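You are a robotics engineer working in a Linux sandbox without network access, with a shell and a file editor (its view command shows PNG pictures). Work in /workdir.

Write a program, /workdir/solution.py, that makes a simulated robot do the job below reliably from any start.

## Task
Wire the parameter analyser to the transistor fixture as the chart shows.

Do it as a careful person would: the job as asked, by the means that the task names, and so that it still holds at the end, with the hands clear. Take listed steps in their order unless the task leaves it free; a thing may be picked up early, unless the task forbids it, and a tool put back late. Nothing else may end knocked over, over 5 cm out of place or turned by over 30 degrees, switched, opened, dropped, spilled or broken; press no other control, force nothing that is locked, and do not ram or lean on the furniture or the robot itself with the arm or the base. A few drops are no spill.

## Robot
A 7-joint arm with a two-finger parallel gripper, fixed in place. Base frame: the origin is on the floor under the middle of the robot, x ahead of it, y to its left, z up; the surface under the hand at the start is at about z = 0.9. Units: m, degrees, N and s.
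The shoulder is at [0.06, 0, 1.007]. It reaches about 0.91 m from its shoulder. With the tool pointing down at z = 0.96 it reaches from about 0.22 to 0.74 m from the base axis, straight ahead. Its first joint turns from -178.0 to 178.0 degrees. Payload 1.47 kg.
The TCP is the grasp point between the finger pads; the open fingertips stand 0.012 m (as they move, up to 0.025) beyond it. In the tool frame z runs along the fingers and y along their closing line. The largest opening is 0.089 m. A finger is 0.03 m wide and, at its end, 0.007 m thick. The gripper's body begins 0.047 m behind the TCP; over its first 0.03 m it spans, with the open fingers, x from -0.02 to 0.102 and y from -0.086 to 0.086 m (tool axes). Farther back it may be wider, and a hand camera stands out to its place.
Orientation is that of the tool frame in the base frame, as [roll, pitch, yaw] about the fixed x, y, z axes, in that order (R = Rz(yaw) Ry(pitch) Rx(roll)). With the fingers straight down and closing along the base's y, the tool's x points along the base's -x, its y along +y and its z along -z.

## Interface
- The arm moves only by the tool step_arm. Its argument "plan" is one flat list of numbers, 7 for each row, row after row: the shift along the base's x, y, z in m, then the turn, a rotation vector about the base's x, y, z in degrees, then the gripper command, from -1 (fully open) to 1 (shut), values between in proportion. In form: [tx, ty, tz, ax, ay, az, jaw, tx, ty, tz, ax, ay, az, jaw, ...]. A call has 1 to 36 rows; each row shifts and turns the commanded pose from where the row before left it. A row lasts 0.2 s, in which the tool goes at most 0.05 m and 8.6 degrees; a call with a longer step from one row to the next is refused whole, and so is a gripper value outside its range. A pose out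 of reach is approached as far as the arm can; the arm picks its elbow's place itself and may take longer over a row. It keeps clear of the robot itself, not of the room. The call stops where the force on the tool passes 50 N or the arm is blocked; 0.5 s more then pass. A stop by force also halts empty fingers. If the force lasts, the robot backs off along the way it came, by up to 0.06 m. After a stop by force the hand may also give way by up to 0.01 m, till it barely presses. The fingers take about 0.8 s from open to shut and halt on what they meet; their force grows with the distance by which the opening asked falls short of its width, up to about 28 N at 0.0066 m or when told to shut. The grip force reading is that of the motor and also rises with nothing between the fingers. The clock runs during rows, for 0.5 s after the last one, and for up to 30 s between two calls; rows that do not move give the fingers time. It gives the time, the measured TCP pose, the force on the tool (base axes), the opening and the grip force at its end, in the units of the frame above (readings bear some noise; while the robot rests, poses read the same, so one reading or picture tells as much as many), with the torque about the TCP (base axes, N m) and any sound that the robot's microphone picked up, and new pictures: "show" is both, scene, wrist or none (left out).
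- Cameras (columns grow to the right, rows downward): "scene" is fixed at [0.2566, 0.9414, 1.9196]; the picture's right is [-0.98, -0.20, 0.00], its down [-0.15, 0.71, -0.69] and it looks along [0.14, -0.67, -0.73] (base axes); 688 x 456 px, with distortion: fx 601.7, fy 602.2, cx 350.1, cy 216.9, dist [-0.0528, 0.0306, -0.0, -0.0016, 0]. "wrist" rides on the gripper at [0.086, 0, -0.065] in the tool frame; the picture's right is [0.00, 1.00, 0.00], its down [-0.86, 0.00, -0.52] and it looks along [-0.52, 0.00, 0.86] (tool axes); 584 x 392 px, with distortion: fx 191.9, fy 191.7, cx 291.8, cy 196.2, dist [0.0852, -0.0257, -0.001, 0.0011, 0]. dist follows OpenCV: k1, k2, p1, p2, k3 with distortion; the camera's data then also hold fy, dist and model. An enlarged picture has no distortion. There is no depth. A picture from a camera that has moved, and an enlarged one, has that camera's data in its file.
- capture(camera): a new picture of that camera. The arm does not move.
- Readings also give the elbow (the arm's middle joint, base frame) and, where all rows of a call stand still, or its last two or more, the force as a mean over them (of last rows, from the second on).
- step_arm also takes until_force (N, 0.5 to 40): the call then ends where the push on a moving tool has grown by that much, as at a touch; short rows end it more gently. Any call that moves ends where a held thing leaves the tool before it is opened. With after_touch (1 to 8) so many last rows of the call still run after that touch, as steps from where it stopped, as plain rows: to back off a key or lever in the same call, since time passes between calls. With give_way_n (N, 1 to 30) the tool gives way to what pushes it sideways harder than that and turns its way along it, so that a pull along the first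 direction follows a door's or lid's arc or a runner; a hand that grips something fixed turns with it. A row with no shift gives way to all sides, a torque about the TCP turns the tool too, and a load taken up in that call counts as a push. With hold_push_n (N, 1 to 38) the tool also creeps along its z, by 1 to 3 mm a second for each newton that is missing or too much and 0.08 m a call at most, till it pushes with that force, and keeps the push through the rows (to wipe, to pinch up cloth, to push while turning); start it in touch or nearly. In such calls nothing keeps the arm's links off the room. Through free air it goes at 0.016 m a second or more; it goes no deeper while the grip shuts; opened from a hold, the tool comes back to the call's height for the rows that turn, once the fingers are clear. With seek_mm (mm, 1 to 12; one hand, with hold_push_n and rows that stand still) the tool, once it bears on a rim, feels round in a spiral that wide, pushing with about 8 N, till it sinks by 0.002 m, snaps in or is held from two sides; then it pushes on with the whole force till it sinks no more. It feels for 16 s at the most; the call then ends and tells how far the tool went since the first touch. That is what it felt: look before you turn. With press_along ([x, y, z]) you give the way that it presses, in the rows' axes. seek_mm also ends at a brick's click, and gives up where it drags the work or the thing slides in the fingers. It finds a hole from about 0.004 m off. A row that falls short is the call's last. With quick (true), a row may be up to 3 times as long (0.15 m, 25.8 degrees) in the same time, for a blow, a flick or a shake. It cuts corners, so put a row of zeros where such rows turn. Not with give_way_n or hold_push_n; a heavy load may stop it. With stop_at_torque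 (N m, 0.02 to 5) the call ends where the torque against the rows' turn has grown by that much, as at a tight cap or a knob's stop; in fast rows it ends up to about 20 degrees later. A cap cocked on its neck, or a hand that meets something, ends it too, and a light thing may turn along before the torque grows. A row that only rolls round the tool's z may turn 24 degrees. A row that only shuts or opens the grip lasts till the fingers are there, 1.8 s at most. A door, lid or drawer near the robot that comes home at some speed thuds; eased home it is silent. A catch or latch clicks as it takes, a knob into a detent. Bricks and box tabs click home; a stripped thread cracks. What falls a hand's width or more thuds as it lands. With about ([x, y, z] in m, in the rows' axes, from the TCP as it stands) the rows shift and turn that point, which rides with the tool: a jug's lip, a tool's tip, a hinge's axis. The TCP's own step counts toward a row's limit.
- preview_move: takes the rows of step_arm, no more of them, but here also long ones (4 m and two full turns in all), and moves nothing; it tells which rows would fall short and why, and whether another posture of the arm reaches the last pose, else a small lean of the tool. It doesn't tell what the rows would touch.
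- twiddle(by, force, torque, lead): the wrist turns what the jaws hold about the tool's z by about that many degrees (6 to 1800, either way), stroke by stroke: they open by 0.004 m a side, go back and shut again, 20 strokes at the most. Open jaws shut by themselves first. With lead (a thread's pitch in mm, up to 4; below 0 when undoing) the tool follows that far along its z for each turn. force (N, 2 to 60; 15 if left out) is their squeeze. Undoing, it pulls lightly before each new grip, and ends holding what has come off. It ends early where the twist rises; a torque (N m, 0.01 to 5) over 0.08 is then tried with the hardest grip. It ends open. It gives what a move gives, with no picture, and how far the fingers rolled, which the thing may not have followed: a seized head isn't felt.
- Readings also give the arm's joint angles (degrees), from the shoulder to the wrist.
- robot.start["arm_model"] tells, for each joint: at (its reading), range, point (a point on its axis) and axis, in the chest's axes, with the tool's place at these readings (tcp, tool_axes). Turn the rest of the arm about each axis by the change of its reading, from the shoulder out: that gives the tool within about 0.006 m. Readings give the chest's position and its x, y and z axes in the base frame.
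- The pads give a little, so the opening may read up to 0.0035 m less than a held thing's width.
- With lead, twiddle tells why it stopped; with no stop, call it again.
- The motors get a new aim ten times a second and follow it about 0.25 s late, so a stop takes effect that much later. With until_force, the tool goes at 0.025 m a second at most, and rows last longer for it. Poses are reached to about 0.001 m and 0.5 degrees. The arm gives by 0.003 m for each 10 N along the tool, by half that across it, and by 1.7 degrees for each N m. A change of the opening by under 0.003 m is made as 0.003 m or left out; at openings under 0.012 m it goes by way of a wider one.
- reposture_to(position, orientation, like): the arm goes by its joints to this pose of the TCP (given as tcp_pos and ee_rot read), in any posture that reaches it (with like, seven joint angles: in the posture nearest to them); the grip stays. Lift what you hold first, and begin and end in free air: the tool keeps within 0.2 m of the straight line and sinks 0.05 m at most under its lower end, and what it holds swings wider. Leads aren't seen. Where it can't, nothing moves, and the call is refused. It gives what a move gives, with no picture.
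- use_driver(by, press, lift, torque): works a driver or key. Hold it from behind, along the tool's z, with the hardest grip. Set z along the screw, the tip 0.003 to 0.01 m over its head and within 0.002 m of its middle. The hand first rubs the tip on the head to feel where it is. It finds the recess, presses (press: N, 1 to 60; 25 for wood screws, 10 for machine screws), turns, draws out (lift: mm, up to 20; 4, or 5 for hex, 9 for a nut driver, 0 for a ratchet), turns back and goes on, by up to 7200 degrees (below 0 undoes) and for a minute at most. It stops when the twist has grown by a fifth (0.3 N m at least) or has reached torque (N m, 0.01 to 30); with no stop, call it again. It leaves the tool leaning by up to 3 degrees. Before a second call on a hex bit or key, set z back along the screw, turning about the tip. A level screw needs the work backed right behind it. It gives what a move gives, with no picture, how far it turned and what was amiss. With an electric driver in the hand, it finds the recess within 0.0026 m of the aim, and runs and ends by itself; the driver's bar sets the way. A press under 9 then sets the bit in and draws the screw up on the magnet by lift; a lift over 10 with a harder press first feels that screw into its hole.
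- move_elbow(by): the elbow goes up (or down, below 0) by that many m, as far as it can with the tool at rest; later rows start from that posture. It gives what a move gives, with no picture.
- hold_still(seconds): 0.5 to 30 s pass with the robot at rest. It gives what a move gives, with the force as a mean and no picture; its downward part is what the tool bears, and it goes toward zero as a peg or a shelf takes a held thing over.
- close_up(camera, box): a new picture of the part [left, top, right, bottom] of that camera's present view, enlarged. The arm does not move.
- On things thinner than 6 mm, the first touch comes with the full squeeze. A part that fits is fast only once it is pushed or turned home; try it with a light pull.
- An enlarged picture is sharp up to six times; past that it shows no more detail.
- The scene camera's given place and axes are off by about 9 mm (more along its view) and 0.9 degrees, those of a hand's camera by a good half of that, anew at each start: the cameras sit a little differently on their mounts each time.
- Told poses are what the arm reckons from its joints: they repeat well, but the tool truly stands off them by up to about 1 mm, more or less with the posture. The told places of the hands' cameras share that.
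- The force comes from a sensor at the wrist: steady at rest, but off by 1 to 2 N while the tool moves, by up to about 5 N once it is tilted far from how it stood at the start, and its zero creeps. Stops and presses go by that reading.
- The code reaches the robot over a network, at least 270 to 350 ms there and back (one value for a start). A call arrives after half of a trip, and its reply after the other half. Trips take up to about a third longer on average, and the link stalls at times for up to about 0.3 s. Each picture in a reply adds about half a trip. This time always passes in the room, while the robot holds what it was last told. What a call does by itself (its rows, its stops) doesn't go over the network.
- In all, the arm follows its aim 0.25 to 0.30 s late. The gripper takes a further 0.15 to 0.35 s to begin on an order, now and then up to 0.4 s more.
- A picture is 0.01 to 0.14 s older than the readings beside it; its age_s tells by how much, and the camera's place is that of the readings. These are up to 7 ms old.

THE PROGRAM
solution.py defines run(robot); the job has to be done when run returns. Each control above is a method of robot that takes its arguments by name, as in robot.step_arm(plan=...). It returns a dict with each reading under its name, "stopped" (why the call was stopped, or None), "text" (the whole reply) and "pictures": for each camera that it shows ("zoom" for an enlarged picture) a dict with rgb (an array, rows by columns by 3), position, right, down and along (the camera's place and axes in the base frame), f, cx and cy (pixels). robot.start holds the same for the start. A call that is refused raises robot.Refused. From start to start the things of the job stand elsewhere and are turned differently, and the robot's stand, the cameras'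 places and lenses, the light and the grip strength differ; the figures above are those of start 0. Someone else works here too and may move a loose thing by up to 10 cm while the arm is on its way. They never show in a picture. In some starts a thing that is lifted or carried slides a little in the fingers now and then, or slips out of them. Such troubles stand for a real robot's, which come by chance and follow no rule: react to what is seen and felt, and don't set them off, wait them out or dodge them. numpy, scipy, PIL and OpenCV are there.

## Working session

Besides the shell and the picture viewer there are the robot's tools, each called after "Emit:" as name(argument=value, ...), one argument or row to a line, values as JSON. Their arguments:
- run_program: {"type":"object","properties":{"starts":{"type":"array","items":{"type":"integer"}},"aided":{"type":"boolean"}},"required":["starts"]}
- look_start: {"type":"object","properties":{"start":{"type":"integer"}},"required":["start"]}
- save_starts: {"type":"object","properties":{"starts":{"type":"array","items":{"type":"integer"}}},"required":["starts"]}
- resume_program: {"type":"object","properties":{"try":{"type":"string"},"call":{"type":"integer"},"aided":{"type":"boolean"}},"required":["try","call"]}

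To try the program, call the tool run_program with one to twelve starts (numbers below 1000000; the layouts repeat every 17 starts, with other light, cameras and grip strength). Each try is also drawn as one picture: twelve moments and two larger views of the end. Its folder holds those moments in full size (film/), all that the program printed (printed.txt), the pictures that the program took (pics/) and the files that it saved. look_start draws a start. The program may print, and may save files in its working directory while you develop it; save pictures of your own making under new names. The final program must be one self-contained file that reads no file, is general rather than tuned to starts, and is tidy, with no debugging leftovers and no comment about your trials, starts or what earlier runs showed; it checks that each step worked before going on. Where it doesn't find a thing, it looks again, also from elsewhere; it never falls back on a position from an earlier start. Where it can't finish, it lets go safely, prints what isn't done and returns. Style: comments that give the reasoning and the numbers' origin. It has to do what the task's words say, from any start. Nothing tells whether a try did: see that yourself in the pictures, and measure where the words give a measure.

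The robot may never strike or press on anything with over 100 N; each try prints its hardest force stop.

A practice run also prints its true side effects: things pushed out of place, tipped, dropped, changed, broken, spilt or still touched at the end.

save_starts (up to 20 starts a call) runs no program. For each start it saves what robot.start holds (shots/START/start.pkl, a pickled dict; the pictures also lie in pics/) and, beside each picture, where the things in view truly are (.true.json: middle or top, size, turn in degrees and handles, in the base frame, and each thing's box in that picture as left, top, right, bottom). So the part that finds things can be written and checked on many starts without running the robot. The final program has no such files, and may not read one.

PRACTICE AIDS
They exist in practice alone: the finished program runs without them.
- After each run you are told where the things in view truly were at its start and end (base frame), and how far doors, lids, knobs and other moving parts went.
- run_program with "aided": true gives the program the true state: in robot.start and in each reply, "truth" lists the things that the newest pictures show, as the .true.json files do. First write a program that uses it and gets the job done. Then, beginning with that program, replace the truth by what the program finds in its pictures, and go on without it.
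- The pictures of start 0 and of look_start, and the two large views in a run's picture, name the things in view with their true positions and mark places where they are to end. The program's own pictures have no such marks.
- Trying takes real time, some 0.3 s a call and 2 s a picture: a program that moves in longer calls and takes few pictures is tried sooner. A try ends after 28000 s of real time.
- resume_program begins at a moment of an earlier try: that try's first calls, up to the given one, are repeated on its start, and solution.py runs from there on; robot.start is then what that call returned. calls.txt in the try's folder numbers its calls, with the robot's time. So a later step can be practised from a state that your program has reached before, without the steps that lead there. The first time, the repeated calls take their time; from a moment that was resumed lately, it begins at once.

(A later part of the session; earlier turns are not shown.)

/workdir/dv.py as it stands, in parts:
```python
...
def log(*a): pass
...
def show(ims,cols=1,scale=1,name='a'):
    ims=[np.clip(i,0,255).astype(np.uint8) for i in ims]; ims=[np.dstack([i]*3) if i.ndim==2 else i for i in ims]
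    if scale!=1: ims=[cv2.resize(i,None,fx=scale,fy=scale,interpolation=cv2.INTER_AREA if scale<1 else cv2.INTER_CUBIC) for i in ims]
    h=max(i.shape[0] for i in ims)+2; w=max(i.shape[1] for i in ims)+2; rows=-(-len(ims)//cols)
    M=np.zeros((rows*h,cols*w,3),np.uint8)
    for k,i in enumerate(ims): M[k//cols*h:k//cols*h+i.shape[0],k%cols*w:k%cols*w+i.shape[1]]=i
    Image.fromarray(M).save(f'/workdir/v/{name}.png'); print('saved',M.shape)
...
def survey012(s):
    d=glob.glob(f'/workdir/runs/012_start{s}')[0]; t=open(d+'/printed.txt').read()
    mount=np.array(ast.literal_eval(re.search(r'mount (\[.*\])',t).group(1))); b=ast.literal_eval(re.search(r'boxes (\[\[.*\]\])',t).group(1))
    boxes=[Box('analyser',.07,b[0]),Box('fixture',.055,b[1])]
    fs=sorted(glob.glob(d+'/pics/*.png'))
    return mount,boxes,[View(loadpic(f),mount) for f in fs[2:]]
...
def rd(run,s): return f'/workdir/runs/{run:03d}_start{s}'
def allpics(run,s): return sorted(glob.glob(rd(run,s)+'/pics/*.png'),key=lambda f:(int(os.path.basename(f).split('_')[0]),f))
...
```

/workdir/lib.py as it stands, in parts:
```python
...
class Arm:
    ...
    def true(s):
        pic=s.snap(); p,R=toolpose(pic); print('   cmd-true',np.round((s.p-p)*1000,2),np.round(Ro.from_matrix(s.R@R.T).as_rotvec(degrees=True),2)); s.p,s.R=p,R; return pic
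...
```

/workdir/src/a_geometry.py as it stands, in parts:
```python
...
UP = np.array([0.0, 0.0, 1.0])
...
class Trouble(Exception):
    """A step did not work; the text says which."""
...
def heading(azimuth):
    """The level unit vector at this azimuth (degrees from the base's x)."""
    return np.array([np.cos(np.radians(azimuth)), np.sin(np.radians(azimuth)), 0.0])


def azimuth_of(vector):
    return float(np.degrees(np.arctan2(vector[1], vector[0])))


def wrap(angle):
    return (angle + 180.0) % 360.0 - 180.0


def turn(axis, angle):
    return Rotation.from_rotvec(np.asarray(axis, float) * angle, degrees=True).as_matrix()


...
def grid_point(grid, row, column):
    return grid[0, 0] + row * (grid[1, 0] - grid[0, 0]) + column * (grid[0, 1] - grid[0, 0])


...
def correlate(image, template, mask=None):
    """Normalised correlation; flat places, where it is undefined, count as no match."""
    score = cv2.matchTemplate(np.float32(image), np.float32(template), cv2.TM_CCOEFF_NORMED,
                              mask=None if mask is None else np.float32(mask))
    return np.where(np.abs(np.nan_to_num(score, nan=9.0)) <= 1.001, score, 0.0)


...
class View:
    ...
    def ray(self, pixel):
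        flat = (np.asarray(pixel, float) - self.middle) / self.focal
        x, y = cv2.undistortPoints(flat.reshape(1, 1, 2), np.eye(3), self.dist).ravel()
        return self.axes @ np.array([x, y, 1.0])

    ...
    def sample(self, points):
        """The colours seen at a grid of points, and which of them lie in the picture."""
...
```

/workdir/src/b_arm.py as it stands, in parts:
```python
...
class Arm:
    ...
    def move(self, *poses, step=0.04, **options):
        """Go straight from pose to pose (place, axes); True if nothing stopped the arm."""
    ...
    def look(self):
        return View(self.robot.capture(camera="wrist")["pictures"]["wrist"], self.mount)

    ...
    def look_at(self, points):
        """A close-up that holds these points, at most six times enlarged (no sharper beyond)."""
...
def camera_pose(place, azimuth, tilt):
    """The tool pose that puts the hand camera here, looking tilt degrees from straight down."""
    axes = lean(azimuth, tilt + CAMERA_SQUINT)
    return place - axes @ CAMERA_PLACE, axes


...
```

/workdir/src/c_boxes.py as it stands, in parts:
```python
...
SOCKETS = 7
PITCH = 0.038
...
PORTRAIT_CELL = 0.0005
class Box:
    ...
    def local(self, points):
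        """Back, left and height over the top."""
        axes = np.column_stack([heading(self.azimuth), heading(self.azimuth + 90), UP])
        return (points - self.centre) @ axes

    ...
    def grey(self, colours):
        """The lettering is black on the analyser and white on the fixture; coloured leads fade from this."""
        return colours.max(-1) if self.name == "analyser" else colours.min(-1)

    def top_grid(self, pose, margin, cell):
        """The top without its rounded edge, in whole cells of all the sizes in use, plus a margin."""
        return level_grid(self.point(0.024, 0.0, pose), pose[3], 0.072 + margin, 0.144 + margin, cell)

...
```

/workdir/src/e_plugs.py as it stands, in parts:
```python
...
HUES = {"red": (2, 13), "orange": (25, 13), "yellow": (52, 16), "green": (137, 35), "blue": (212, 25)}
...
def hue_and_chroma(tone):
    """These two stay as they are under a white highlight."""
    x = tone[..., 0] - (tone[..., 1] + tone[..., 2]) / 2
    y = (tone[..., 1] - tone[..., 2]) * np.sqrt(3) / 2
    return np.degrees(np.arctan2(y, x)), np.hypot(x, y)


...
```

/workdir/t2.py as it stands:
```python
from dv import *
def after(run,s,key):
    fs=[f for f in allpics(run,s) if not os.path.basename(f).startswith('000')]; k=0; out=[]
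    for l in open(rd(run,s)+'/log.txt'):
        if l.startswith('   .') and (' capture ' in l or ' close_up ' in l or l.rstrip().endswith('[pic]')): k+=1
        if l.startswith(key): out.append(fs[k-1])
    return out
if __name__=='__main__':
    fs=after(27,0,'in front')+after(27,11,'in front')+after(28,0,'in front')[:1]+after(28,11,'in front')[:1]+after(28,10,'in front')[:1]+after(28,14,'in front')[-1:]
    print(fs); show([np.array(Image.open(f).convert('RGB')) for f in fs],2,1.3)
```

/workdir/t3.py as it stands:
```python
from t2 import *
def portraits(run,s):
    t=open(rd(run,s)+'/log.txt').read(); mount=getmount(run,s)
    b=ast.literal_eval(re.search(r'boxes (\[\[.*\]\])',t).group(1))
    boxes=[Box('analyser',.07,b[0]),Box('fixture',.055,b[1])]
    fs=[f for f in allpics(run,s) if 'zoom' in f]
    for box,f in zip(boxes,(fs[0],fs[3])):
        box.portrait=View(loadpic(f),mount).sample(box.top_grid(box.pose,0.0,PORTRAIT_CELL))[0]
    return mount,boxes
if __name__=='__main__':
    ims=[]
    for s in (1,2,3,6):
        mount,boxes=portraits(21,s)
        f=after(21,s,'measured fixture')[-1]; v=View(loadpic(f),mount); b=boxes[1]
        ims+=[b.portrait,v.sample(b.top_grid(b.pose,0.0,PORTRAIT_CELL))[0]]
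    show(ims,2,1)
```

View /workdir/v/a.png

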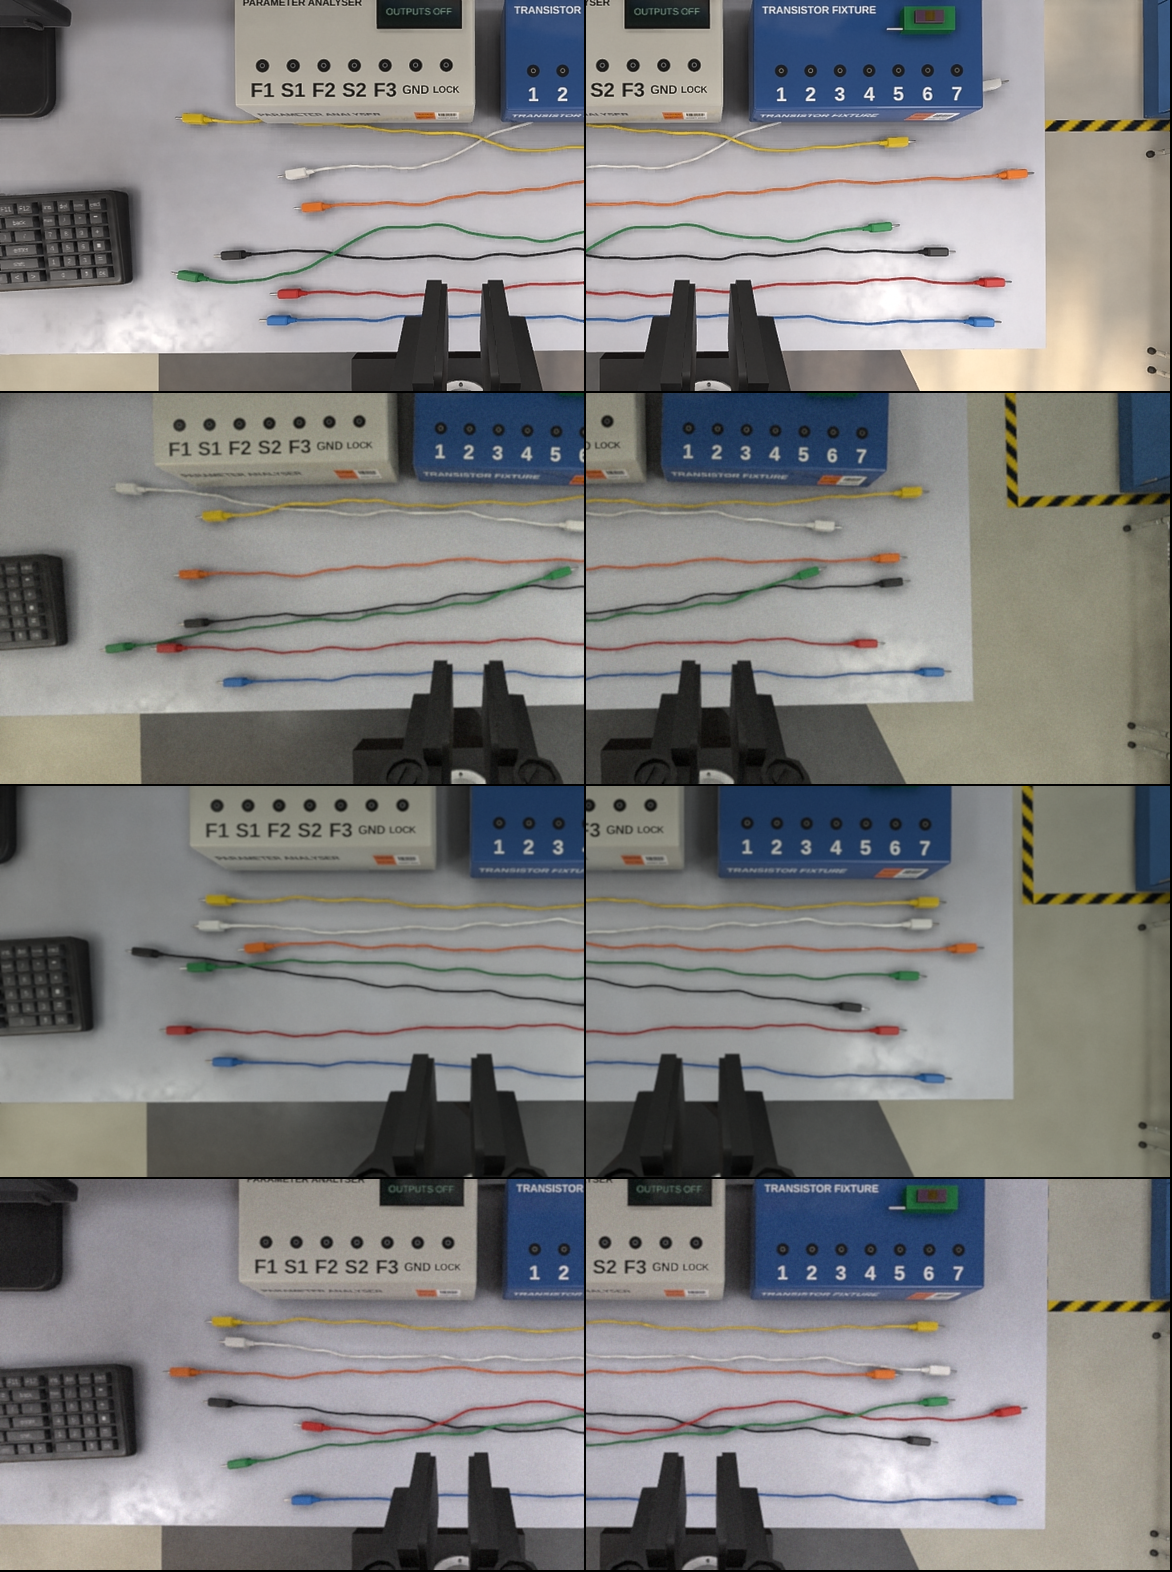

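```bash
cd /workdir && cat > t6.py <<'EOF'
from dv import *
ims=[]
for s in (0,2,6):
    fs=allpics(12,s)
    ims+=[np.array(Image.open(f).convert('RGB')) for f in fs[-5:-3]]
show(ims,2,1)
EOF
python3 t6.py; python3 - <<'EOF'
import json
for s in range(17):
    for cam in ('scene','wrist'):
        for t in json.load(open(f'/workdir/shots/{s}/pics/000_{cam}.true.json'))['things']:
            if 'plug' not in t['name'] and 'lead' not in t['name']: print(s,cam,{k:v for k,v in t.items() if k!='box'})
EOF
```

```text
saved (1182, 1172, 3)
```

View /workdir/v/a.png

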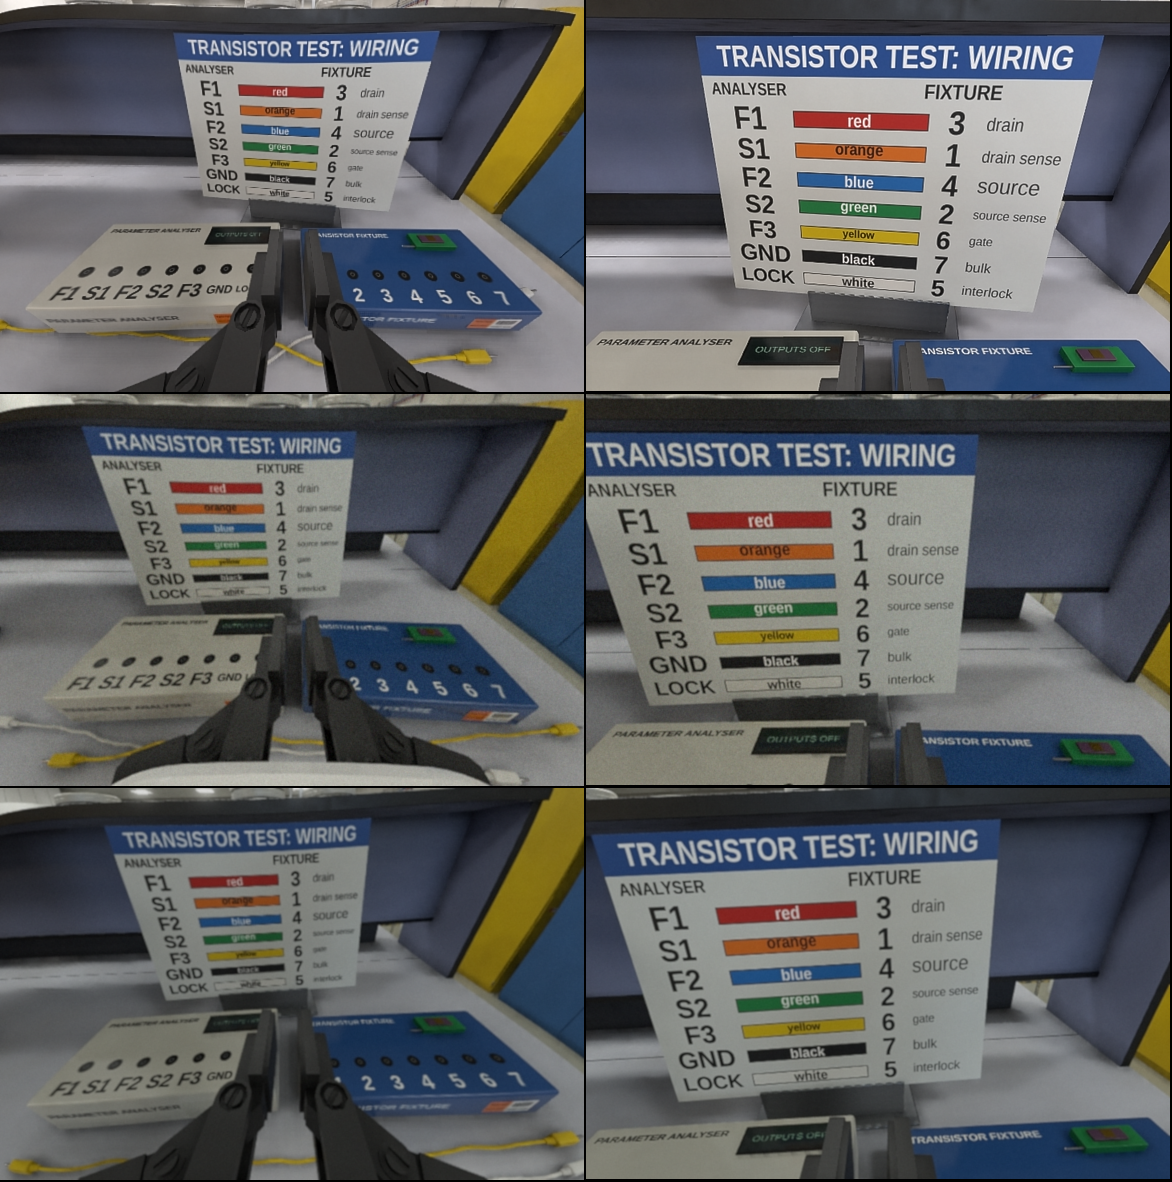

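```bash
cd /workdir && cat > t7.py <<'EOF'
from dv import *
def tri(v1,p1,v2,p2):
    r1,r2=v1.ray(p1),v2.ray(p2); t=np.linalg.lstsq(np.c_[r1,-r2],v2.place-v1.place,rcond=None)[0]
    return (v1.place+t[0]*r1+v2.place+t[1]*r2)/2
ims=[]
for s in (0,2,6,9):
    mount,boxes,vs=survey012(s)
    v=vs[-5]; o=vs[-3]
    mid=(boxes[0].centre+boxes[1].centre)/2; az=azimuth_of(sum(heading(b.azimuth) for b in boxes))
    best=None
    def grid(back,tilt):
        up=UP*np.cos(np.radians(tilt))+heading(az)*np.sin(np.radians(tilt))
        c=mid+heading(az)*back
        return c+up*np.arange(0.36,-0.06,-0.001)[:,None,None]+heading(az+90)*np.arange(0.3,-0.3,-0.001)[None,:,None]
    g=grid(0.19,10)
    ims+=[v.sample(g)[0],o.sample(g)[0]]
show(ims,4,0.65)
EOF
python3 t7.py
```

```text
saved (550, 1568, 3)
```

View /workdir/v/a.png

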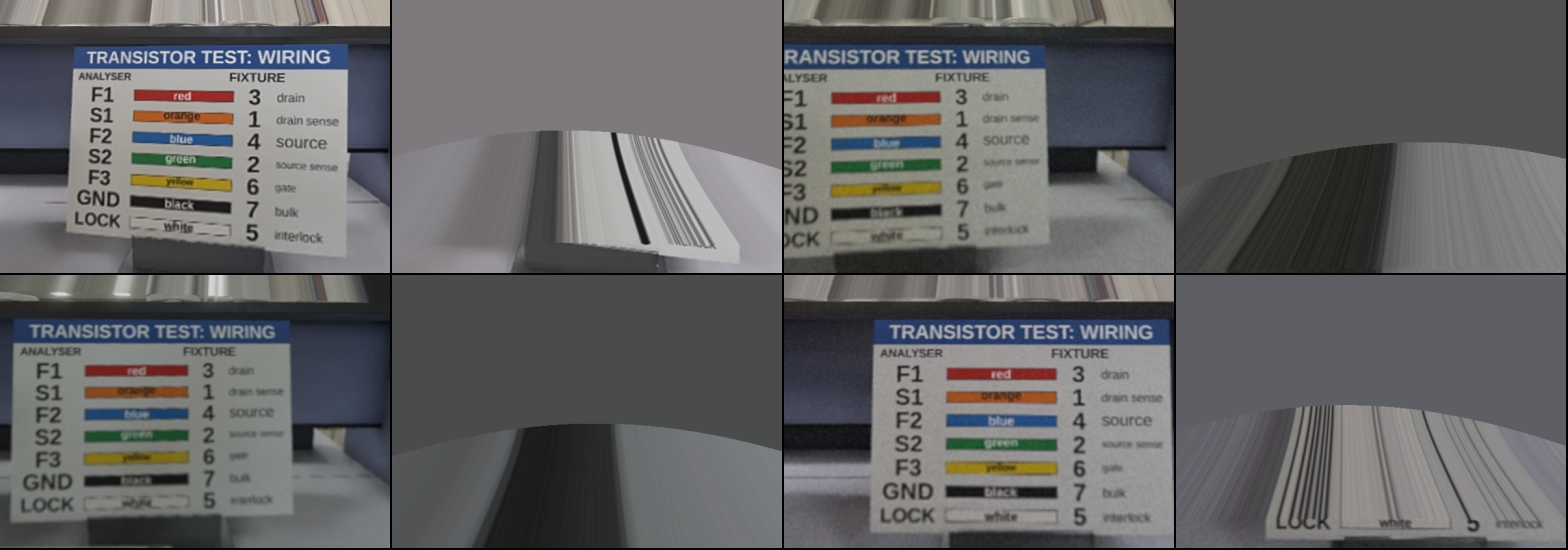

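```bash
cd /workdir && cat > src/i_chart.py <<'EOF'
# ---------------------------------------------------------------- reading the chart

# The chart stands about this far behind the sockets and leans back by this many degrees. That
# only serves to see it roughly square; its colour bars then give its exact lie.
CHART_BACK, CHART_LEAN, CHART_CELL = 0.19, 10, 0.001
# Its print, in lengths of a colour bar: the rows' pitch, and how far from a bar's left end the
# analyser's and the fixture's socket are named.
ROW_PITCH = 0.22
NAME_COLUMNS = ((-0.66, -0.03), (1.03, 1.40))


def find_bars(colours, seen):
    """Left and right end (column, row) of each hue's bar in an upright picture of the chart."""
    colours = cv2.GaussianBlur(colours, (0, 0), 1.0)
    # The paper is the lightest colourless thing about.
    darkest = colours.min(-1) * seen
    tone = colours / np.median(colours[darkest >= np.percentile(darkest, 92)], axis=0)
    hue, chroma = hue_and_chroma(tone)
    nearest = np.argmin([np.abs(wrap(hue - middle)) for middle, _ in HUES.values()], axis=0)
    bars = {}
    for number, colour in enumerate(HUES):
        # Closing along the bar bridges the word that is printed on it.
        paint = np.uint8(seen & (nearest == number) & (chroma > 0.2) & (chroma > 0.35 * tone.max(-1)))
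        paint = cv2.morphologyEx(paint, cv2.MORPH_CLOSE, np.ones((1, 15)))
        for outline in cv2.findContours(paint, cv2.RETR_EXTERNAL, cv2.CHAIN_APPROX_SIMPLE)[0]:
            middle, size, angle = cv2.minAreaRect(outline)
            length, height = max(size), min(size)
            half = length / 2 * heading(angle if size[0] > size[1] else angle + 90)[:2]
            # A bar is about 15 cm long and a ninth as high.
            if (0.1 < length * CHART_CELL < 0.22 and 6 * height < length < 14 * height
                    and cv2.contourArea(outline) > 0.6 * length * height and abs(half[0]) > 0.45 * length):
                bars[colour] = np.array([middle - half, middle + half])[::1 if half[0] > 0 else -1]
    return bars


def chart_layout(view, plane):
    """Each hue's row, counted from the topmost, and a map from (bar lengths, rows) to points; or None."""
    bars = find_bars(*view.sample(plane))
    if len(bars) < len(HUES):
        return None
    colours = sorted(bars, key=lambda colour: bars[colour][:, 1].mean())
    ends = np.array([bars[colour] for colour in colours])
    gaps = np.diff(ends[..., 1].mean(1)) / (ROW_PITCH * np.linalg.norm(ends[:, 1] - ends[:, 0], axis=1).mean())
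    rows = np.r_[0, np.cumsum(np.rint(gaps))].astype(int)
    homography, _ = cv2.findHomography(np.float64([(end, row) for row in rows for end in (0, 1)]), ends.reshape(-1, 2))
    if homography is None:
        return None

    def points(across, down):
        cells = cv2.perspectiveTransform(np.stack(np.meshgrid(np.float64(across), np.float64(down)), -1), homography)
        return grid_point(plane, cells[..., 1:], cells[..., :1])

    return dict(zip(rows, colours)), points


def word_in(ink):
    """The word in the middle of a patch (ink is bright), cut to its outline and brought to one size."""
    ink = cv2.GaussianBlur(ink - np.median(ink), (0, 0), 0.8)
    height, width = ink.shape
    pieces, _ = ndimage.label(ink > 0.5 * np.percentile(ink[height // 4:-height // 4, width // 4:-width // 4], 97))
    # Neighbouring words and the paper's edge run out of the patch, and grain is small.
    letters = np.array([(rows.start, columns.start, rows.stop, columns.stop) for rows, columns in ndimage.find_objects(pieces)
                        if 0 < rows.start < rows.stop - 0.15 * height and rows.stop < height
                        and 0 < columns.start and columns.stop < width])
    if not len(letters):
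        return np.zeros((24, 48), np.float32)
    (top, left), (bottom, right) = letters[:, :2].min(0), letters[:, 2:].max(0)
    return cv2.GaussianBlur(cv2.resize(ink[top:bottom, left:right], (48, 24)), (0, 0), 1.0)


def socket_names(box):
    """Pictures of the names that are printed in front of a box's sockets."""
    ink = box.grey(box.portrait) * (-1 if box.name == "analyser" else 1)
    back, left = np.moveaxis(box.local(box.top_grid(box.pose, 0.0, PORTRAIT_CELL))[..., :2], -1, 0)
    band = ink[(back[:, 0] < -0.012) & (back[:, 0] > -0.046)]
    return [word_in(band[:, np.abs(left[0] - (SOCKETS // 2 - index) * PITCH) < 0.021]) for index in range(SOCKETS)]


def chart_in(view, plane, boxes):
    """(colour, analyser's socket, fixture's socket) for each row; None unless all of it reads clearly."""
    layout = chart_layout(view, plane)
    if not layout:
        return None
    hues, points = layout
    # The black and the white row may lie above, between or below the others.
    for first in range(max(hues) - SOCKETS + 1, 1):
        rows, sockets = range(first, first + SOCKETS), []
        for box, (start, stop) in zip(boxes, NAME_COLUMNS):
            # Chart and boxes share their type, so the names are matched as pictures.
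            words = [word_in(-view.sample(points(np.arange(start, stop, 0.004), row + np.linspace(-0.8, 0.8, 88)))[0].mean(-1))
                     for row in rows]
            names = socket_names(box)
            scores = np.array([[correlate(word, name)[0, 0] * bool(name.any()) for name in names] for word in words])
            log('chart', box.name, scores.argmax(1), scores.max(1).round(2), (scores.max(1) - np.sort(scores)[:, -2]).round(2))
            if scores.max(1).min() > 0.6 and len(set(scores.argmax(1))) == SOCKETS:
                sockets.append(scores.argmax(1).tolist())
        plain = sorted(set(rows) - set(hues), key=lambda row: view.sample(points([0.1, 0.15, 0.85, 0.9], [row]))[0].mean())
        if len(sockets) == 2 and len(plain) == 2:
            colours = {**hues, plain[0]: "black", plain[1]: "white"}
            return list(zip([colours[row] for row in rows], *sockets))
    return None


def read_chart(bench):
    """Look at the chart, from several places if need be, until it reads clearly."""
    arm, middle = bench.arm, sum(box.centre for box in bench.boxes) / 2
    slope = turn(bench.left, CHART_LEAN) @ UP
    plane = (middle + bench.ahead * CHART_BACK + slope * np.arange(0.36, -0.1, -CHART_CELL)[:, None, None]
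             + bench.left * np.arange(0.5, -0.5, -CHART_CELL)[:, None])
    for near, aside in product((0.13, 0.2, 0.08), (0.0, 0.14, -0.14)):
        # The hand can't lean much further without twisting the arm; the wide lens still takes the chart in.
        arm.move(camera_pose(middle - bench.ahead * near + bench.left * aside + UP * (0.32 + 0.4 * near), bench.azimuth, 28))
        layout = chart_layout(arm.look(), plane)
        if layout:
            hues, points = layout
            close = arm.look_at(points([NAME_COLUMNS[0][0], NAME_COLUMNS[1][1]], [max(hues) - SOCKETS, SOCKETS]))
            chart = chart_in(close, plane, bench.boxes)
            if chart:
                return chart
    raise Trouble("the chart could not be read")


EOF
cat > t7.py <<'EOF'
from dv import *
import dv
dv.log=print
ims=[]
for s in range(12):
    mount,boxes,vs=survey012(s)
    zs=[v for v,f in zip(vs,sorted(glob.glob(rd(12,s)+'/pics/*.png'))[2:]) if 'zoom' in f]
    for box,v in zip(boxes,(zs[0],zs[3])): box.portrait=v.sample(box.top_grid(box.pose,0.0,PORTRAIT_CELL))[0]
    mid=(boxes[0].centre+boxes[1].centre)/2; az=azimuth_of(sum(heading(b.azimuth) for b in boxes))
    slope = turn(heading(az+90), CHART_LEAN) @ UP
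    plane = (mid + heading(az) * CHART_BACK + slope * np.arange(0.36, -0.1, -CHART_CELL)[:, None, None] + heading(az+90) * np.arange(0.5, -0.5, -CHART_CELL)[:, None])
    print(s,[list(find_bars(*v.sample(plane))) for v in vs[-5:-3]])
    print(chart_in(vs[-4],plane,boxes))
    ims+=[np.hstack([w/w.max()*255 for b in boxes for w in socket_names(b)])]
show(ims,1,1.5)
EOF
python3 t7.py
```

```text
0 [['red', 'orange', 'yellow', 'green', 'blue'], ['red', 'orange', 'yellow', 'green', 'blue']]
chart analyser [0 2 0 1 0 1 0] [0.   0.13 1.   0.97 0.71 0.68 0.63] [0.   0.03 0.43 0.37 0.37 0.4  0.26]
chart fixture [0 5 2 0 3 1 5] [0.   0.02 0.94 0.99 0.98 0.96 0.97] [0.   0.03 0.34 0.63 0.78 0.45 0.2 ]
chart analyser [2 0 1 0 1 0 5] [0.13 1.   0.97 0.71 0.68 0.63 0.97] [0.03 0.43 0.37 0.37 0.4  0.26 0.77]
chart fixture [5 2 0 3 1 5 6] [0.02 0.94 0.99 0.98 0.96 0.97 0.99] [0.03 0.34 0.63 0.78 0.45 0.2  0.52]
chart analyser [0 1 0 1 0 5 6] [1.   0.97 0.71 0.68 0.63 0.97 0.94] [0.43 0.37 0.37 0.4  0.26 0.77 0.8 ]
chart fixture [2 0 3 1 5 6 4] [0.94 0.99 0.98 0.96 0.97 0.99 0.97] [0.34 0.63 0.78 0.45 0.2  0.52 0.28]
None
1 [['red', 'orange', 'yellow', 'blue'], ['red', 'orange', 'yellow', 'green', 'blue']]
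chart analyser [0 2 0 1 0 1 0] [0.   0.09 0.99 0.99 0.71 0.7  0.65] [0.   0.01 0.36 0.36 0.4  0.36 0.39]
chart fixture [0 5 2 0 3 1 5] [0.   0.04 0.89 0.98 0.92 0.96 0.93] [0.   0.08 0.36 0.6  0.64 0.46 0.15]
chart analyser [2 0 1 0 1 0 5] [0.09 0.99 0.99 0.71 0.7  0.65 0.92] [0.01 0.36 0.36 0.4  0.36 0.39 0.79]
chart fixture [5 2 0 3 1 5 6] [0.04 0.89 0.98 0.92 0.96 0.93 0.97] [0.08 0.36 0.6  0.64 0.46 0.15 0.48]
chart analyser [0 1 0 1 0 5 6] [0.99 0.99 0.71 0.7  0.65 0.92 0.86] [0.36 0.36 0.4  0.36 0.39 0.79 0.72]
chart fixture [2 0 3 1 5 6 4] [0.89 0.98 0.92 0.96 0.93 0.97 0.96] [0.36 0.6  0.64 0.46 0.15 0.48 0.36]
None
2 [['red', 'orange', 'yellow', 'green', 'blue'], ['red', 'orange', 'yellow', 'green', 'blue']]
chart analyser [0 0 0 1 0 1 0] [0.   0.1  0.99 0.98 0.69 0.67 0.64] [0.   0.01 0.37 0.39 0.15 0.26 0.28]
chart fixture [0 5 2 0 3 1 5] [0.   0.05 0.87 0.96 0.92 0.93 0.93] [0.   0.04 0.33 0.57 0.6  0.41 0.15]
chart analyser [0 0 1 0 1 0 5] [0.1  0.99 0.98 0.69 0.67 0.64 0.93] [0.01 0.37 0.39 0.15 0.26 0.28 0.79]
chart fixture [5 2 0 3 1 5 6] [0.05 0.87 0.96 0.92 0.93 0.93 0.97] [0.04 0.33 0.57 0.6  0.41 0.15 0.52]
chart analyser [0 1 0 1 0 5 6] [0.99 0.98 0.69 0.67 0.64 0.93 0.97] [0.37 0.39 0.15 0.26 0.28 0.79 0.85]
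chart fixture [2 0 3 1 5 6 4] [0.87 0.96 0.92 0.93 0.93 0.97 0.89] [0.33 0.57 0.6  0.41 0.15 0.52 0.3 ]
None
3 [['red', 'orange', 'yellow', 'green', 'blue'], ['red', 'orange', 'yellow', 'green', 'blue']]
chart analyser [3 2 0 1 2 1 2] [0.16 0.16 1.   0.99 1.   0.69 0.82] [0.05 0.03 0.28 0.42 0.28 0.11 0.17]
chart fixture [0 5 2 0 3 1 5] [0.   0.01 0.9  0.99 0.96 0.98 0.95] [0.   0.05 0.3  0.62 0.75 0.46 0.21]
chart analyser [2 0 1 2 1 2 5] [0.16 1.   0.99 1.   0.69 0.82 0.94] [0.03 0.28 0.42 0.28 0.11 0.17 0.77]
chart fixture [5 2 0 3 1 5 6] [0.01 0.9  0.99 0.96 0.98 0.95 0.99] [0.05 0.3  0.62 0.75 0.46 0.21 0.48]
chart analyser [0 1 2 1 2 5 6] [1.   0.99 1.   0.69 0.82 0.94 0.97] [0.28 0.42 0.28 0.11 0.17 0.77 0.81]
chart fixture [2 0 3 1 5 6 4] [0.9  0.99 0.96 0.98 0.95 0.99 0.95] [0.3  0.62 0.75 0.46 0.21 0.48 0.26]
None
4 [['red', 'orange', 'yellow'], ['red', 'orange', 'yellow', 'green', 'blue']]
chart analyser [0 2 0 1 0 1 0] [0.   0.16 0.99 0.99 0.69 0.66 0.67] [0.   0.02 0.4  0.39 0.2  0.3  0.15]
chart fixture [0 5 2 0 3 1 5] [0.   0.02 0.86 0.98 0.93 0.95 0.93] [0.   0.02 0.28 0.6  0.62 0.43 0.2 ]
chart analyser [2 0 1 0 1 0 5] [0.16 0.99 0.99 0.69 0.66 0.67 0.96] [0.02 0.4  0.39 0.2  0.3  0.15 0.82]
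chart fixture [5 2 0 3 1 5 6] [0.02 0.86 0.98 0.93 0.95 0.93 0.97] [0.02 0.28 0.6  0.62 0.43 0.2  0.47]
chart analyser [0 1 0 1 0 5 6] [0.99 0.99 0.69 0.66 0.67 0.96 0.94] [0.4  0.39 0.2  0.3  0.15 0.82 0.83]
chart fixture [2 0 3 1 5 6 4] [0.86 0.98 0.93 0.95 0.93 0.97 0.9 ] [0.28 0.6  0.62 0.43 0.2  0.47 0.34]
None
5 [['red', 'orange', 'yellow', 'green', 'blue'], ['red', 'orange', 'yellow', 'green', 'blue']]
chart analyser [0 2 0 1 0 3 0] [0.   0.17 0.98 0.99 0.72 0.91 0.66] [0.   0.04 0.36 0.39 0.05 0.2  0.18]
chart fixture [0 4 2 0 3 1 5] [0.   0.06 0.96 1.   0.96 0.99 0.95] [0.   0.03 0.39 0.67 0.77 0.47 0.21]
chart analyser [2 0 1 0 3 0 5] [0.17 0.98 0.99 0.72 0.91 0.66 0.97] [0.04 0.36 0.39 0.05 0.2  0.18 0.81]
chart fixture [4 2 0 3 1 5 6] [0.06 0.96 1.   0.96 0.99 0.95 0.98] [0.03 0.39 0.67 0.77 0.47 0.21 0.51]
chart analyser [0 1 0 3 0 5 6] [0.98 0.99 0.72 0.91 0.66 0.97 0.96] [0.36 0.39 0.05 0.2  0.18 0.81 0.74]
chart fixture [2 0 3 1 5 6 4] [0.96 1.   0.96 0.99 0.95 0.98 0.94] [0.39 0.67 0.77 0.47 0.21 0.51 0.31]
None
6 [['red', 'orange', 'yellow', 'blue'], ['red', 'orange', 'yellow', 'green', 'blue']]
chart analyser [0 0 0 1 0 1 0] [0.   0.09 0.99 0.98 0.7  0.69 0.65] [0.   0.05 0.37 0.36 0.41 0.34 0.37]
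chart fixture [0 5 2 0 3 1 5] [0.   0.01 0.88 0.97 0.87 0.94 0.93] [0.   0.04 0.29 0.58 0.54 0.4  0.14]
chart analyser [0 0 1 0 1 0 5] [0.09 0.99 0.98 0.7  0.69 0.65 0.94] [0.05 0.37 0.36 0.41 0.34 0.37 0.79]
chart fixture [5 2 0 3 1 5 6] [0.01 0.88 0.97 0.87 0.94 0.93 0.97] [0.04 0.29 0.58 0.54 0.4  0.14 0.49]
chart analyser [0 1 0 1 0 5 6] [0.99 0.98 0.7  0.69 0.65 0.94 0.96] [0.37 0.36 0.41 0.34 0.37 0.79 0.81]
chart fixture [2 0 3 1 5 6 4] [0.88 0.97 0.87 0.94 0.93 0.97 0.91] [0.29 0.58 0.54 0.4  0.14 0.49 0.34]
None
7 [['red', 'orange', 'yellow', 'green', 'blue'], ['red', 'orange', 'yellow', 'green', 'blue']]
chart analyser [0 2 0 1 0 1 0] [0.   0.09 0.99 1.   0.71 0.69 0.65] [0.   0.01 0.38 0.45 0.36 0.36 0.29]
chart fixture [0 5 2 0 3 1 5] [0.   0.01 0.96 0.99 0.98 0.98 0.96] [0.   0.02 0.35 0.67 0.78 0.44 0.19]
chart analyser [2 0 1 0 1 0 5] [0.09 0.99 1.   0.71 0.69 0.65 0.98] [0.01 0.38 0.45 0.36 0.36 0.29 0.82]
chart fixture [5 2 0 3 1 5 6] [0.01 0.96 0.99 0.98 0.98 0.96 0.98] [0.02 0.35 0.67 0.78 0.44 0.19 0.5 ]
chart analyser [0 1 0 1 0 5 6] [0.99 1.   0.71 0.69 0.65 0.98 0.9 ] [0.38 0.45 0.36 0.36 0.29 0.82 0.74]
chart fixture [2 0 3 1 5 6 4] [0.96 0.99 0.98 0.98 0.96 0.98 0.95] [0.35 0.67 0.78 0.44 0.19 0.5  0.23]
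None
8 [['red', 'orange', 'yellow', 'green', 'blue'], ['red', 'orange', 'yellow', 'green', 'blue']]
chart analyser [0 2 0 1 0 1 0] [0.   0.09 0.98 0.99 0.73 0.7  0.67] [0.   0.03 0.36 0.4  0.4  0.37 0.38]
chart fixture [5 5 2 0 3 1 5] [0.06 0.04 0.99 0.99 0.98 0.99 0.95] [0.01 0.04 0.42 0.68 0.8  0.45 0.44]
chart analyser [2 0 1 0 1 0 5] [0.09 0.98 0.99 0.73 0.7  0.67 0.97] [0.03 0.36 0.4  0.4  0.37 0.38 0.84]
chart fixture [5 2 0 3 1 5 6] [0.04 0.99 0.99 0.98 0.99 0.95 0.99] [0.04 0.42 0.68 0.8  0.45 0.44 0.49]
chart analyser [0 1 0 1 0 5 6] [0.98 0.99 0.73 0.7  0.67 0.97 0.95] [0.36 0.4  0.4  0.37 0.38 0.84 0.8 ]
chart fixture [2 0 3 1 5 6 5] [0.99 0.99 0.98 0.99 0.95 0.99 0.68] [0.42 0.68 0.8  0.45 0.44 0.49 0.19]
None
9 [['red', 'orange', 'yellow', 'blue'], ['red', 'orange', 'yellow', 'green', 'blue']]
chart analyser [0 0 0 1 0 1 0] [0.   0.09 0.99 0.98 0.7  0.68 0.61] [0.   0.09 0.36 0.4  0.42 0.37 0.39]
chart fixture [0 5 2 0 3 1 5] [0.   0.02 0.93 0.98 0.97 0.95 0.92] [0.   0.03 0.41 0.6  0.68 0.42 0.2 ]
chart analyser [0 0 1 0 1 0 5] [0.09 0.99 0.98 0.7  0.68 0.61 0.97] [0.09 0.36 0.4  0.42 0.37 0.39 0.85]
chart fixture [5 2 0 3 1 5 6] [0.02 0.93 0.98 0.97 0.95 0.92 0.97] [0.03 0.41 0.6  0.68 0.42 0.2  0.46]
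chart analyser [0 1 0 1 0 5 6] [0.99 0.98 0.7  0.68 0.61 0.97 0.96] [0.36 0.4  0.42 0.37 0.39 0.85 0.83]
chart fixture [2 0 3 1 5 6 4] [0.93 0.98 0.97 0.95 0.92 0.97 0.91] [0.41 0.6  0.68 0.42 0.2  0.46 0.31]
None
10 [['red', 'orange', 'yellow', 'green', 'blue'], ['red', 'orange', 'yellow', 'green', 'blue']]
chart analyser [0 0 0 1 0 1 0] [0.   0.07 0.99 0.98 0.71 0.68 0.66] [0.   0.03 0.39 0.36 0.41 0.33 0.41]
chart fixture [0 4 2 0 3 1 5] [0.   0.05 0.87 0.97 0.88 0.95 0.94] [0.   0.04 0.31 0.62 0.58 0.46 0.18]
chart analyser [0 0 1 0 1 0 5] [0.07 0.99 0.98 0.71 0.68 0.66 0.98] [0.03 0.39 0.36 0.41 0.33 0.41 0.85]
chart fixture [4 2 0 3 1 5 6] [0.05 0.87 0.97 0.88 0.95 0.94 0.98] [0.04 0.31 0.62 0.58 0.46 0.18 0.44]
chart analyser [0 1 0 1 0 5 6] [0.99 0.98 0.71 0.68 0.66 0.98 0.95] [0.39 0.36 0.41 0.33 0.41 0.85 0.83]
chart fixture [2 0 3 1 5 6 4] [0.87 0.97 0.88 0.95 0.94 0.98 0.95] [0.31 0.62 0.58 0.46 0.18 0.44 0.36]
None
11 [['red', 'orange', 'yellow', 'green', 'blue'], ['red', 'orange', 'yellow', 'green', 'blue']]
chart analyser [0 2 0 1 0 3 0] [0.   0.18 0.99 0.99 0.7  0.92 0.63] [0.   0.06 0.4  0.41 0.06 0.21 0.18]
chart fixture [0 5 1 0 5 1 5] [0.42 0.02 0.55 0.97 0.24 0.96 0.93] [0.27 0.02 0.03 0.62 0.24 0.5  0.15]
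chart analyser [2 0 1 0 3 0 5] [0.18 0.99 0.99 0.7  0.92 0.63 0.95] [0.06 0.4  0.41 0.06 0.21 0.18 0.8 ]
chart fixture [5 1 0 5 1 5 6] [0.02 0.55 0.97 0.24 0.96 0.93 0.99] [0.02 0.03 0.62 0.24 0.5  0.15 0.51]
chart analyser [0 1 0 3 0 5 6] [0.99 0.99 0.7  0.92 0.63 0.95 0.88] [0.4  0.41 0.06 0.21 0.18 0.8  0.67]
chart fixture [1 0 5 1 5 6 4] [0.55 0.97 0.24 0.96 0.93 0.99 0.97] [0.03 0.62 0.24 0.5  0.15 0.51 0.35]
None
saved (456, 1010, 3)/workdir/t7.py:14: RuntimeWarning: invalid value encountered in divide
  ims+=[np.hstack([w/w.max()*255 for b in boxes for w in socket_names(b)])]
/workdir/dv.py:14: RuntimeWarning: invalid value encountered in cast
  ims=[np.clip(i,0,255).astype(np.uint8) for i in ims]; ims=[np.dstack([i]*3) if i.ndim==2 else i for i in ims]
```

```bash
cd /workdir && cat > t8.py <<'EOF'
from dv import *
ims=[]
for s in (0,4,11):
    mount,boxes,vs=survey012(s)
    zs=[v for v,f in zip(vs,sorted(glob.glob(rd(12,s)+'/pics/*.png'))[2:]) if 'zoom' in f]
    for box,v in zip(boxes,(zs[0],zs[3])):
        box.portrait=v.sample(box.top_grid(box.pose,0.0,PORTRAIT_CELL))[0]
        ims+=[box.portrait[200:],cv2.resize(np.hstack([w/(w.max()+1e-6)*255 for w in socket_names(box)]),(577,40))]
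show(ims,2,1.2)
EOF
python3 t8.py
```

```text
saved (654, 1388, 3)
```

View /workdir/v/a.png

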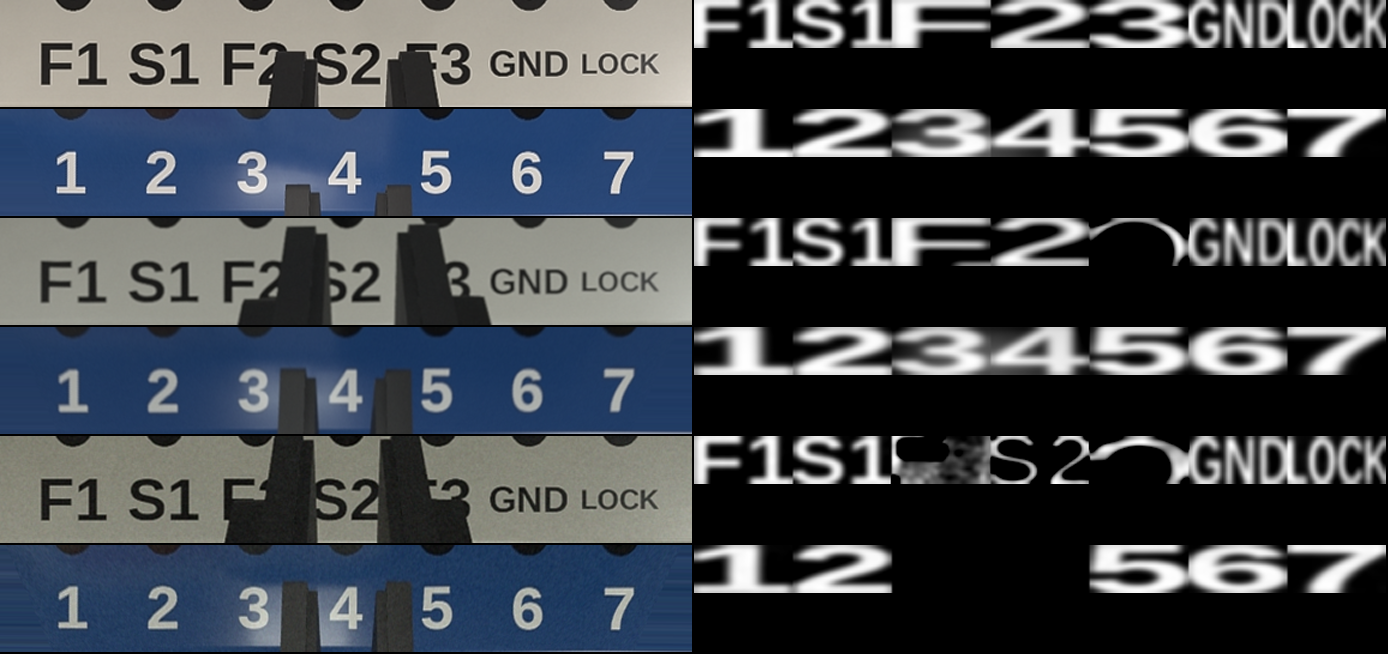

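```bash
cd /workdir && cat > t7.py <<'EOF'
from t3 import *
import dv
L=[]
dv.log=lambda *a: L.append(a)
P=[portraits(21,s)[1] for s in (1,2,3,6)]+[portraits(31,s)[1] for s in (0,10,11,14)]
for s in range(12):
    mount,boxes,vs=survey012(s)
    mid=(boxes[0].centre+boxes[1].centre)/2; az=azimuth_of(sum(heading(b.azimuth) for b in boxes))
    slope = turn(heading(az+90), CHART_LEAN) @ UP
    plane = (mid + heading(az) * CHART_BACK + slope * np.arange(0.36, -0.1, -CHART_CELL)[:, None, None] + heading(az+90) * np.arange(0.5, -0.5, -CHART_CELL)[:, None])
    r=chart_in(vs[-4],plane,P[s%8])
    print(s,len(find_bars(*vs[-5].sample(plane))), r and ' '.join(f'{c[:3]}{a}{f}' for c,a,f in r),[(round(float(l[3].min()),2),round(float(l[4].min()),2)) for l in L[-2:]])
ims=[]
for s in (1,4,6,9):
    mount,boxes,vs=survey012(s)
    mid=(boxes[0].centre+boxes[1].centre)/2; az=azimuth_of(sum(heading(b.azimuth) for b in boxes))
    slope = turn(heading(az+90), CHART_LEAN) @ UP
    plane = (mid + heading(az) * CHART_BACK + slope * np.arange(0.36, -0.1, -CHART_CELL)[:, None, None] + heading(az+90) * np.arange(0.5, -0.5, -CHART_CELL)[:, None])
    colours,seen=vs[-5].sample(plane)
    colours = cv2.GaussianBlur(colours, (0, 0), 1.0)
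    darkest = colours.min(-1) * seen
    tone = colours / np.median(colours[darkest >= np.percentile(darkest, 92)], axis=0)
    hue, chroma = hue_and_chroma(tone)
    ims+=[tone[50:400,200:800]*200,chroma[50:400,200:800]*400]
show(ims,4,0.6)
EOF
python3 t7.py
```

```text
0 5 red02 ora10 blu23 gre31 yel45 bla56 whi64 [(0.95, 0.16), (0.93, 0.18)]
1 4 red02 ora10 blu23 gre31 yel45 bla56 whi64 [(0.95, 0.13), (0.93, 0.16)]
2 5 red02 ora10 blu23 gre31 yel45 bla56 whi64 [(0.95, 0.16), (0.94, 0.21)]
3 5 red02 ora10 blu23 gre31 yel45 bla56 whi64 [(0.95, 0.16), (0.93, 0.16)]
4 3 red02 ora10 blu23 gre31 yel45 bla56 whi64 [(0.96, 0.16), (0.94, 0.24)]
5 5 red02 ora10 blu23 gre31 yel45 bla56 whi64 [(0.89, 0.16), (0.95, 0.21)]
6 4 red02 ora10 blu23 gre31 yel45 bla56 whi64 [(0.95, 0.17), (0.95, 0.21)]
7 5 red02 ora10 blu23 gre31 yel45 bla56 whi64 [(0.9, 0.17), (0.95, 0.21)]
8 5 red02 ora10 blu23 gre31 yel45 bla56 whi64 [(0.96, 0.15), (0.94, 0.22)]
9 4 red02 ora10 blu23 gre31 yel45 bla56 whi64 [(0.97, 0.17), (0.89, 0.2)]
10 5 red02 ora10 blu23 gre31 yel45 bla56 whi64 [(0.97, 0.16), (0.95, 0.18)]
11 5 red02 ora10 blu23 gre31 yel45 bla56 whi64 [(0.93, 0.17), (0.95, 0.15)]
saved (424, 1448, 3)
```

View /workdir/v/a.png

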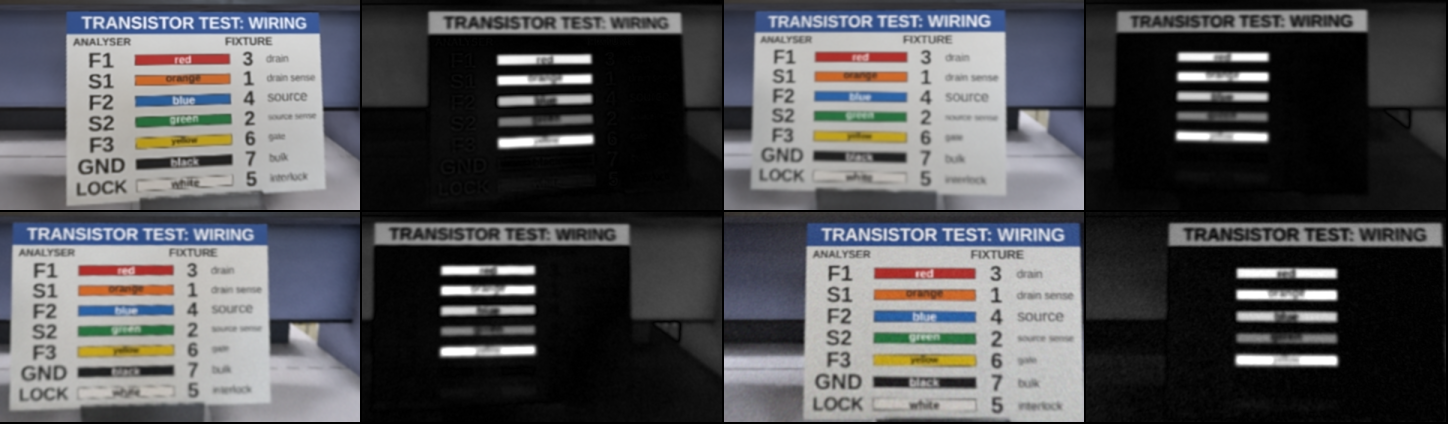

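```bash
cd /workdir && sed -i 's/np.ones((1, 15)))/np.ones((1, 55)))/' src/i_chart.py && python3 t7.py | cut -c1-110; cat > t8.py <<'EOF'
from t3 import *
for s in (1,2):
    fs=allpics(21,s); print([os.path.basename(f) for f in fs[-6:]])
fs=allpics(21,1)[-4:]
show([np.array(Image.open(f).convert('RGB')) for f in fs],2,1)
EOF
python3 t8.py
```

```text
0 5 red02 ora10 blu23 gre31 yel45 bla56 whi64 [(0.95, 0.16), (0.93, 0.18)]
1 5 red02 ora10 blu23 gre31 yel45 bla56 whi64 [(0.95, 0.13), (0.93, 0.16)]
2 5 red02 ora10 blu23 gre31 yel45 bla56 whi64 [(0.95, 0.16), (0.94, 0.21)]
3 5 red02 ora10 blu23 gre31 yel45 bla56 whi64 [(0.95, 0.16), (0.93, 0.16)]
4 5 red02 ora10 blu23 gre31 yel45 bla56 whi64 [(0.96, 0.16), (0.94, 0.24)]
5 5 red02 ora10 blu23 gre31 yel45 bla56 whi64 [(0.89, 0.16), (0.95, 0.21)]
6 5 red02 ora10 blu23 gre31 yel45 bla56 whi64 [(0.95, 0.17), (0.95, 0.21)]
7 5 red02 ora10 blu23 gre31 yel45 bla56 whi64 [(0.9, 0.17), (0.95, 0.21)]
8 5 red02 ora10 blu23 gre31 yel45 bla56 whi64 [(0.96, 0.15), (0.94, 0.22)]
9 5 red02 ora10 blu23 gre31 yel45 bla56 whi64 [(0.97, 0.17), (0.89, 0.2)]
10 5 red02 ora10 blu23 gre31 yel45 bla56 whi64 [(0.97, 0.16), (0.95, 0.18)]
11 5 red02 ora10 blu23 gre31 yel45 bla56 whi64 [(0.93, 0.17), (0.95, 0.15)]
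saved (424, 1448, 3)
['1084_wrist.png', '1086_zoom.png', '1088_wrist.png', '1089_zoom.png', '1091_zoom.png', '1093_zoom.png']
['536_wrist.png', '538_zoom.png', '540_wrist.png', '541_zoom.png', '543_zoom.png', '545_zoom.png']
saved (788, 1172, 3)
```

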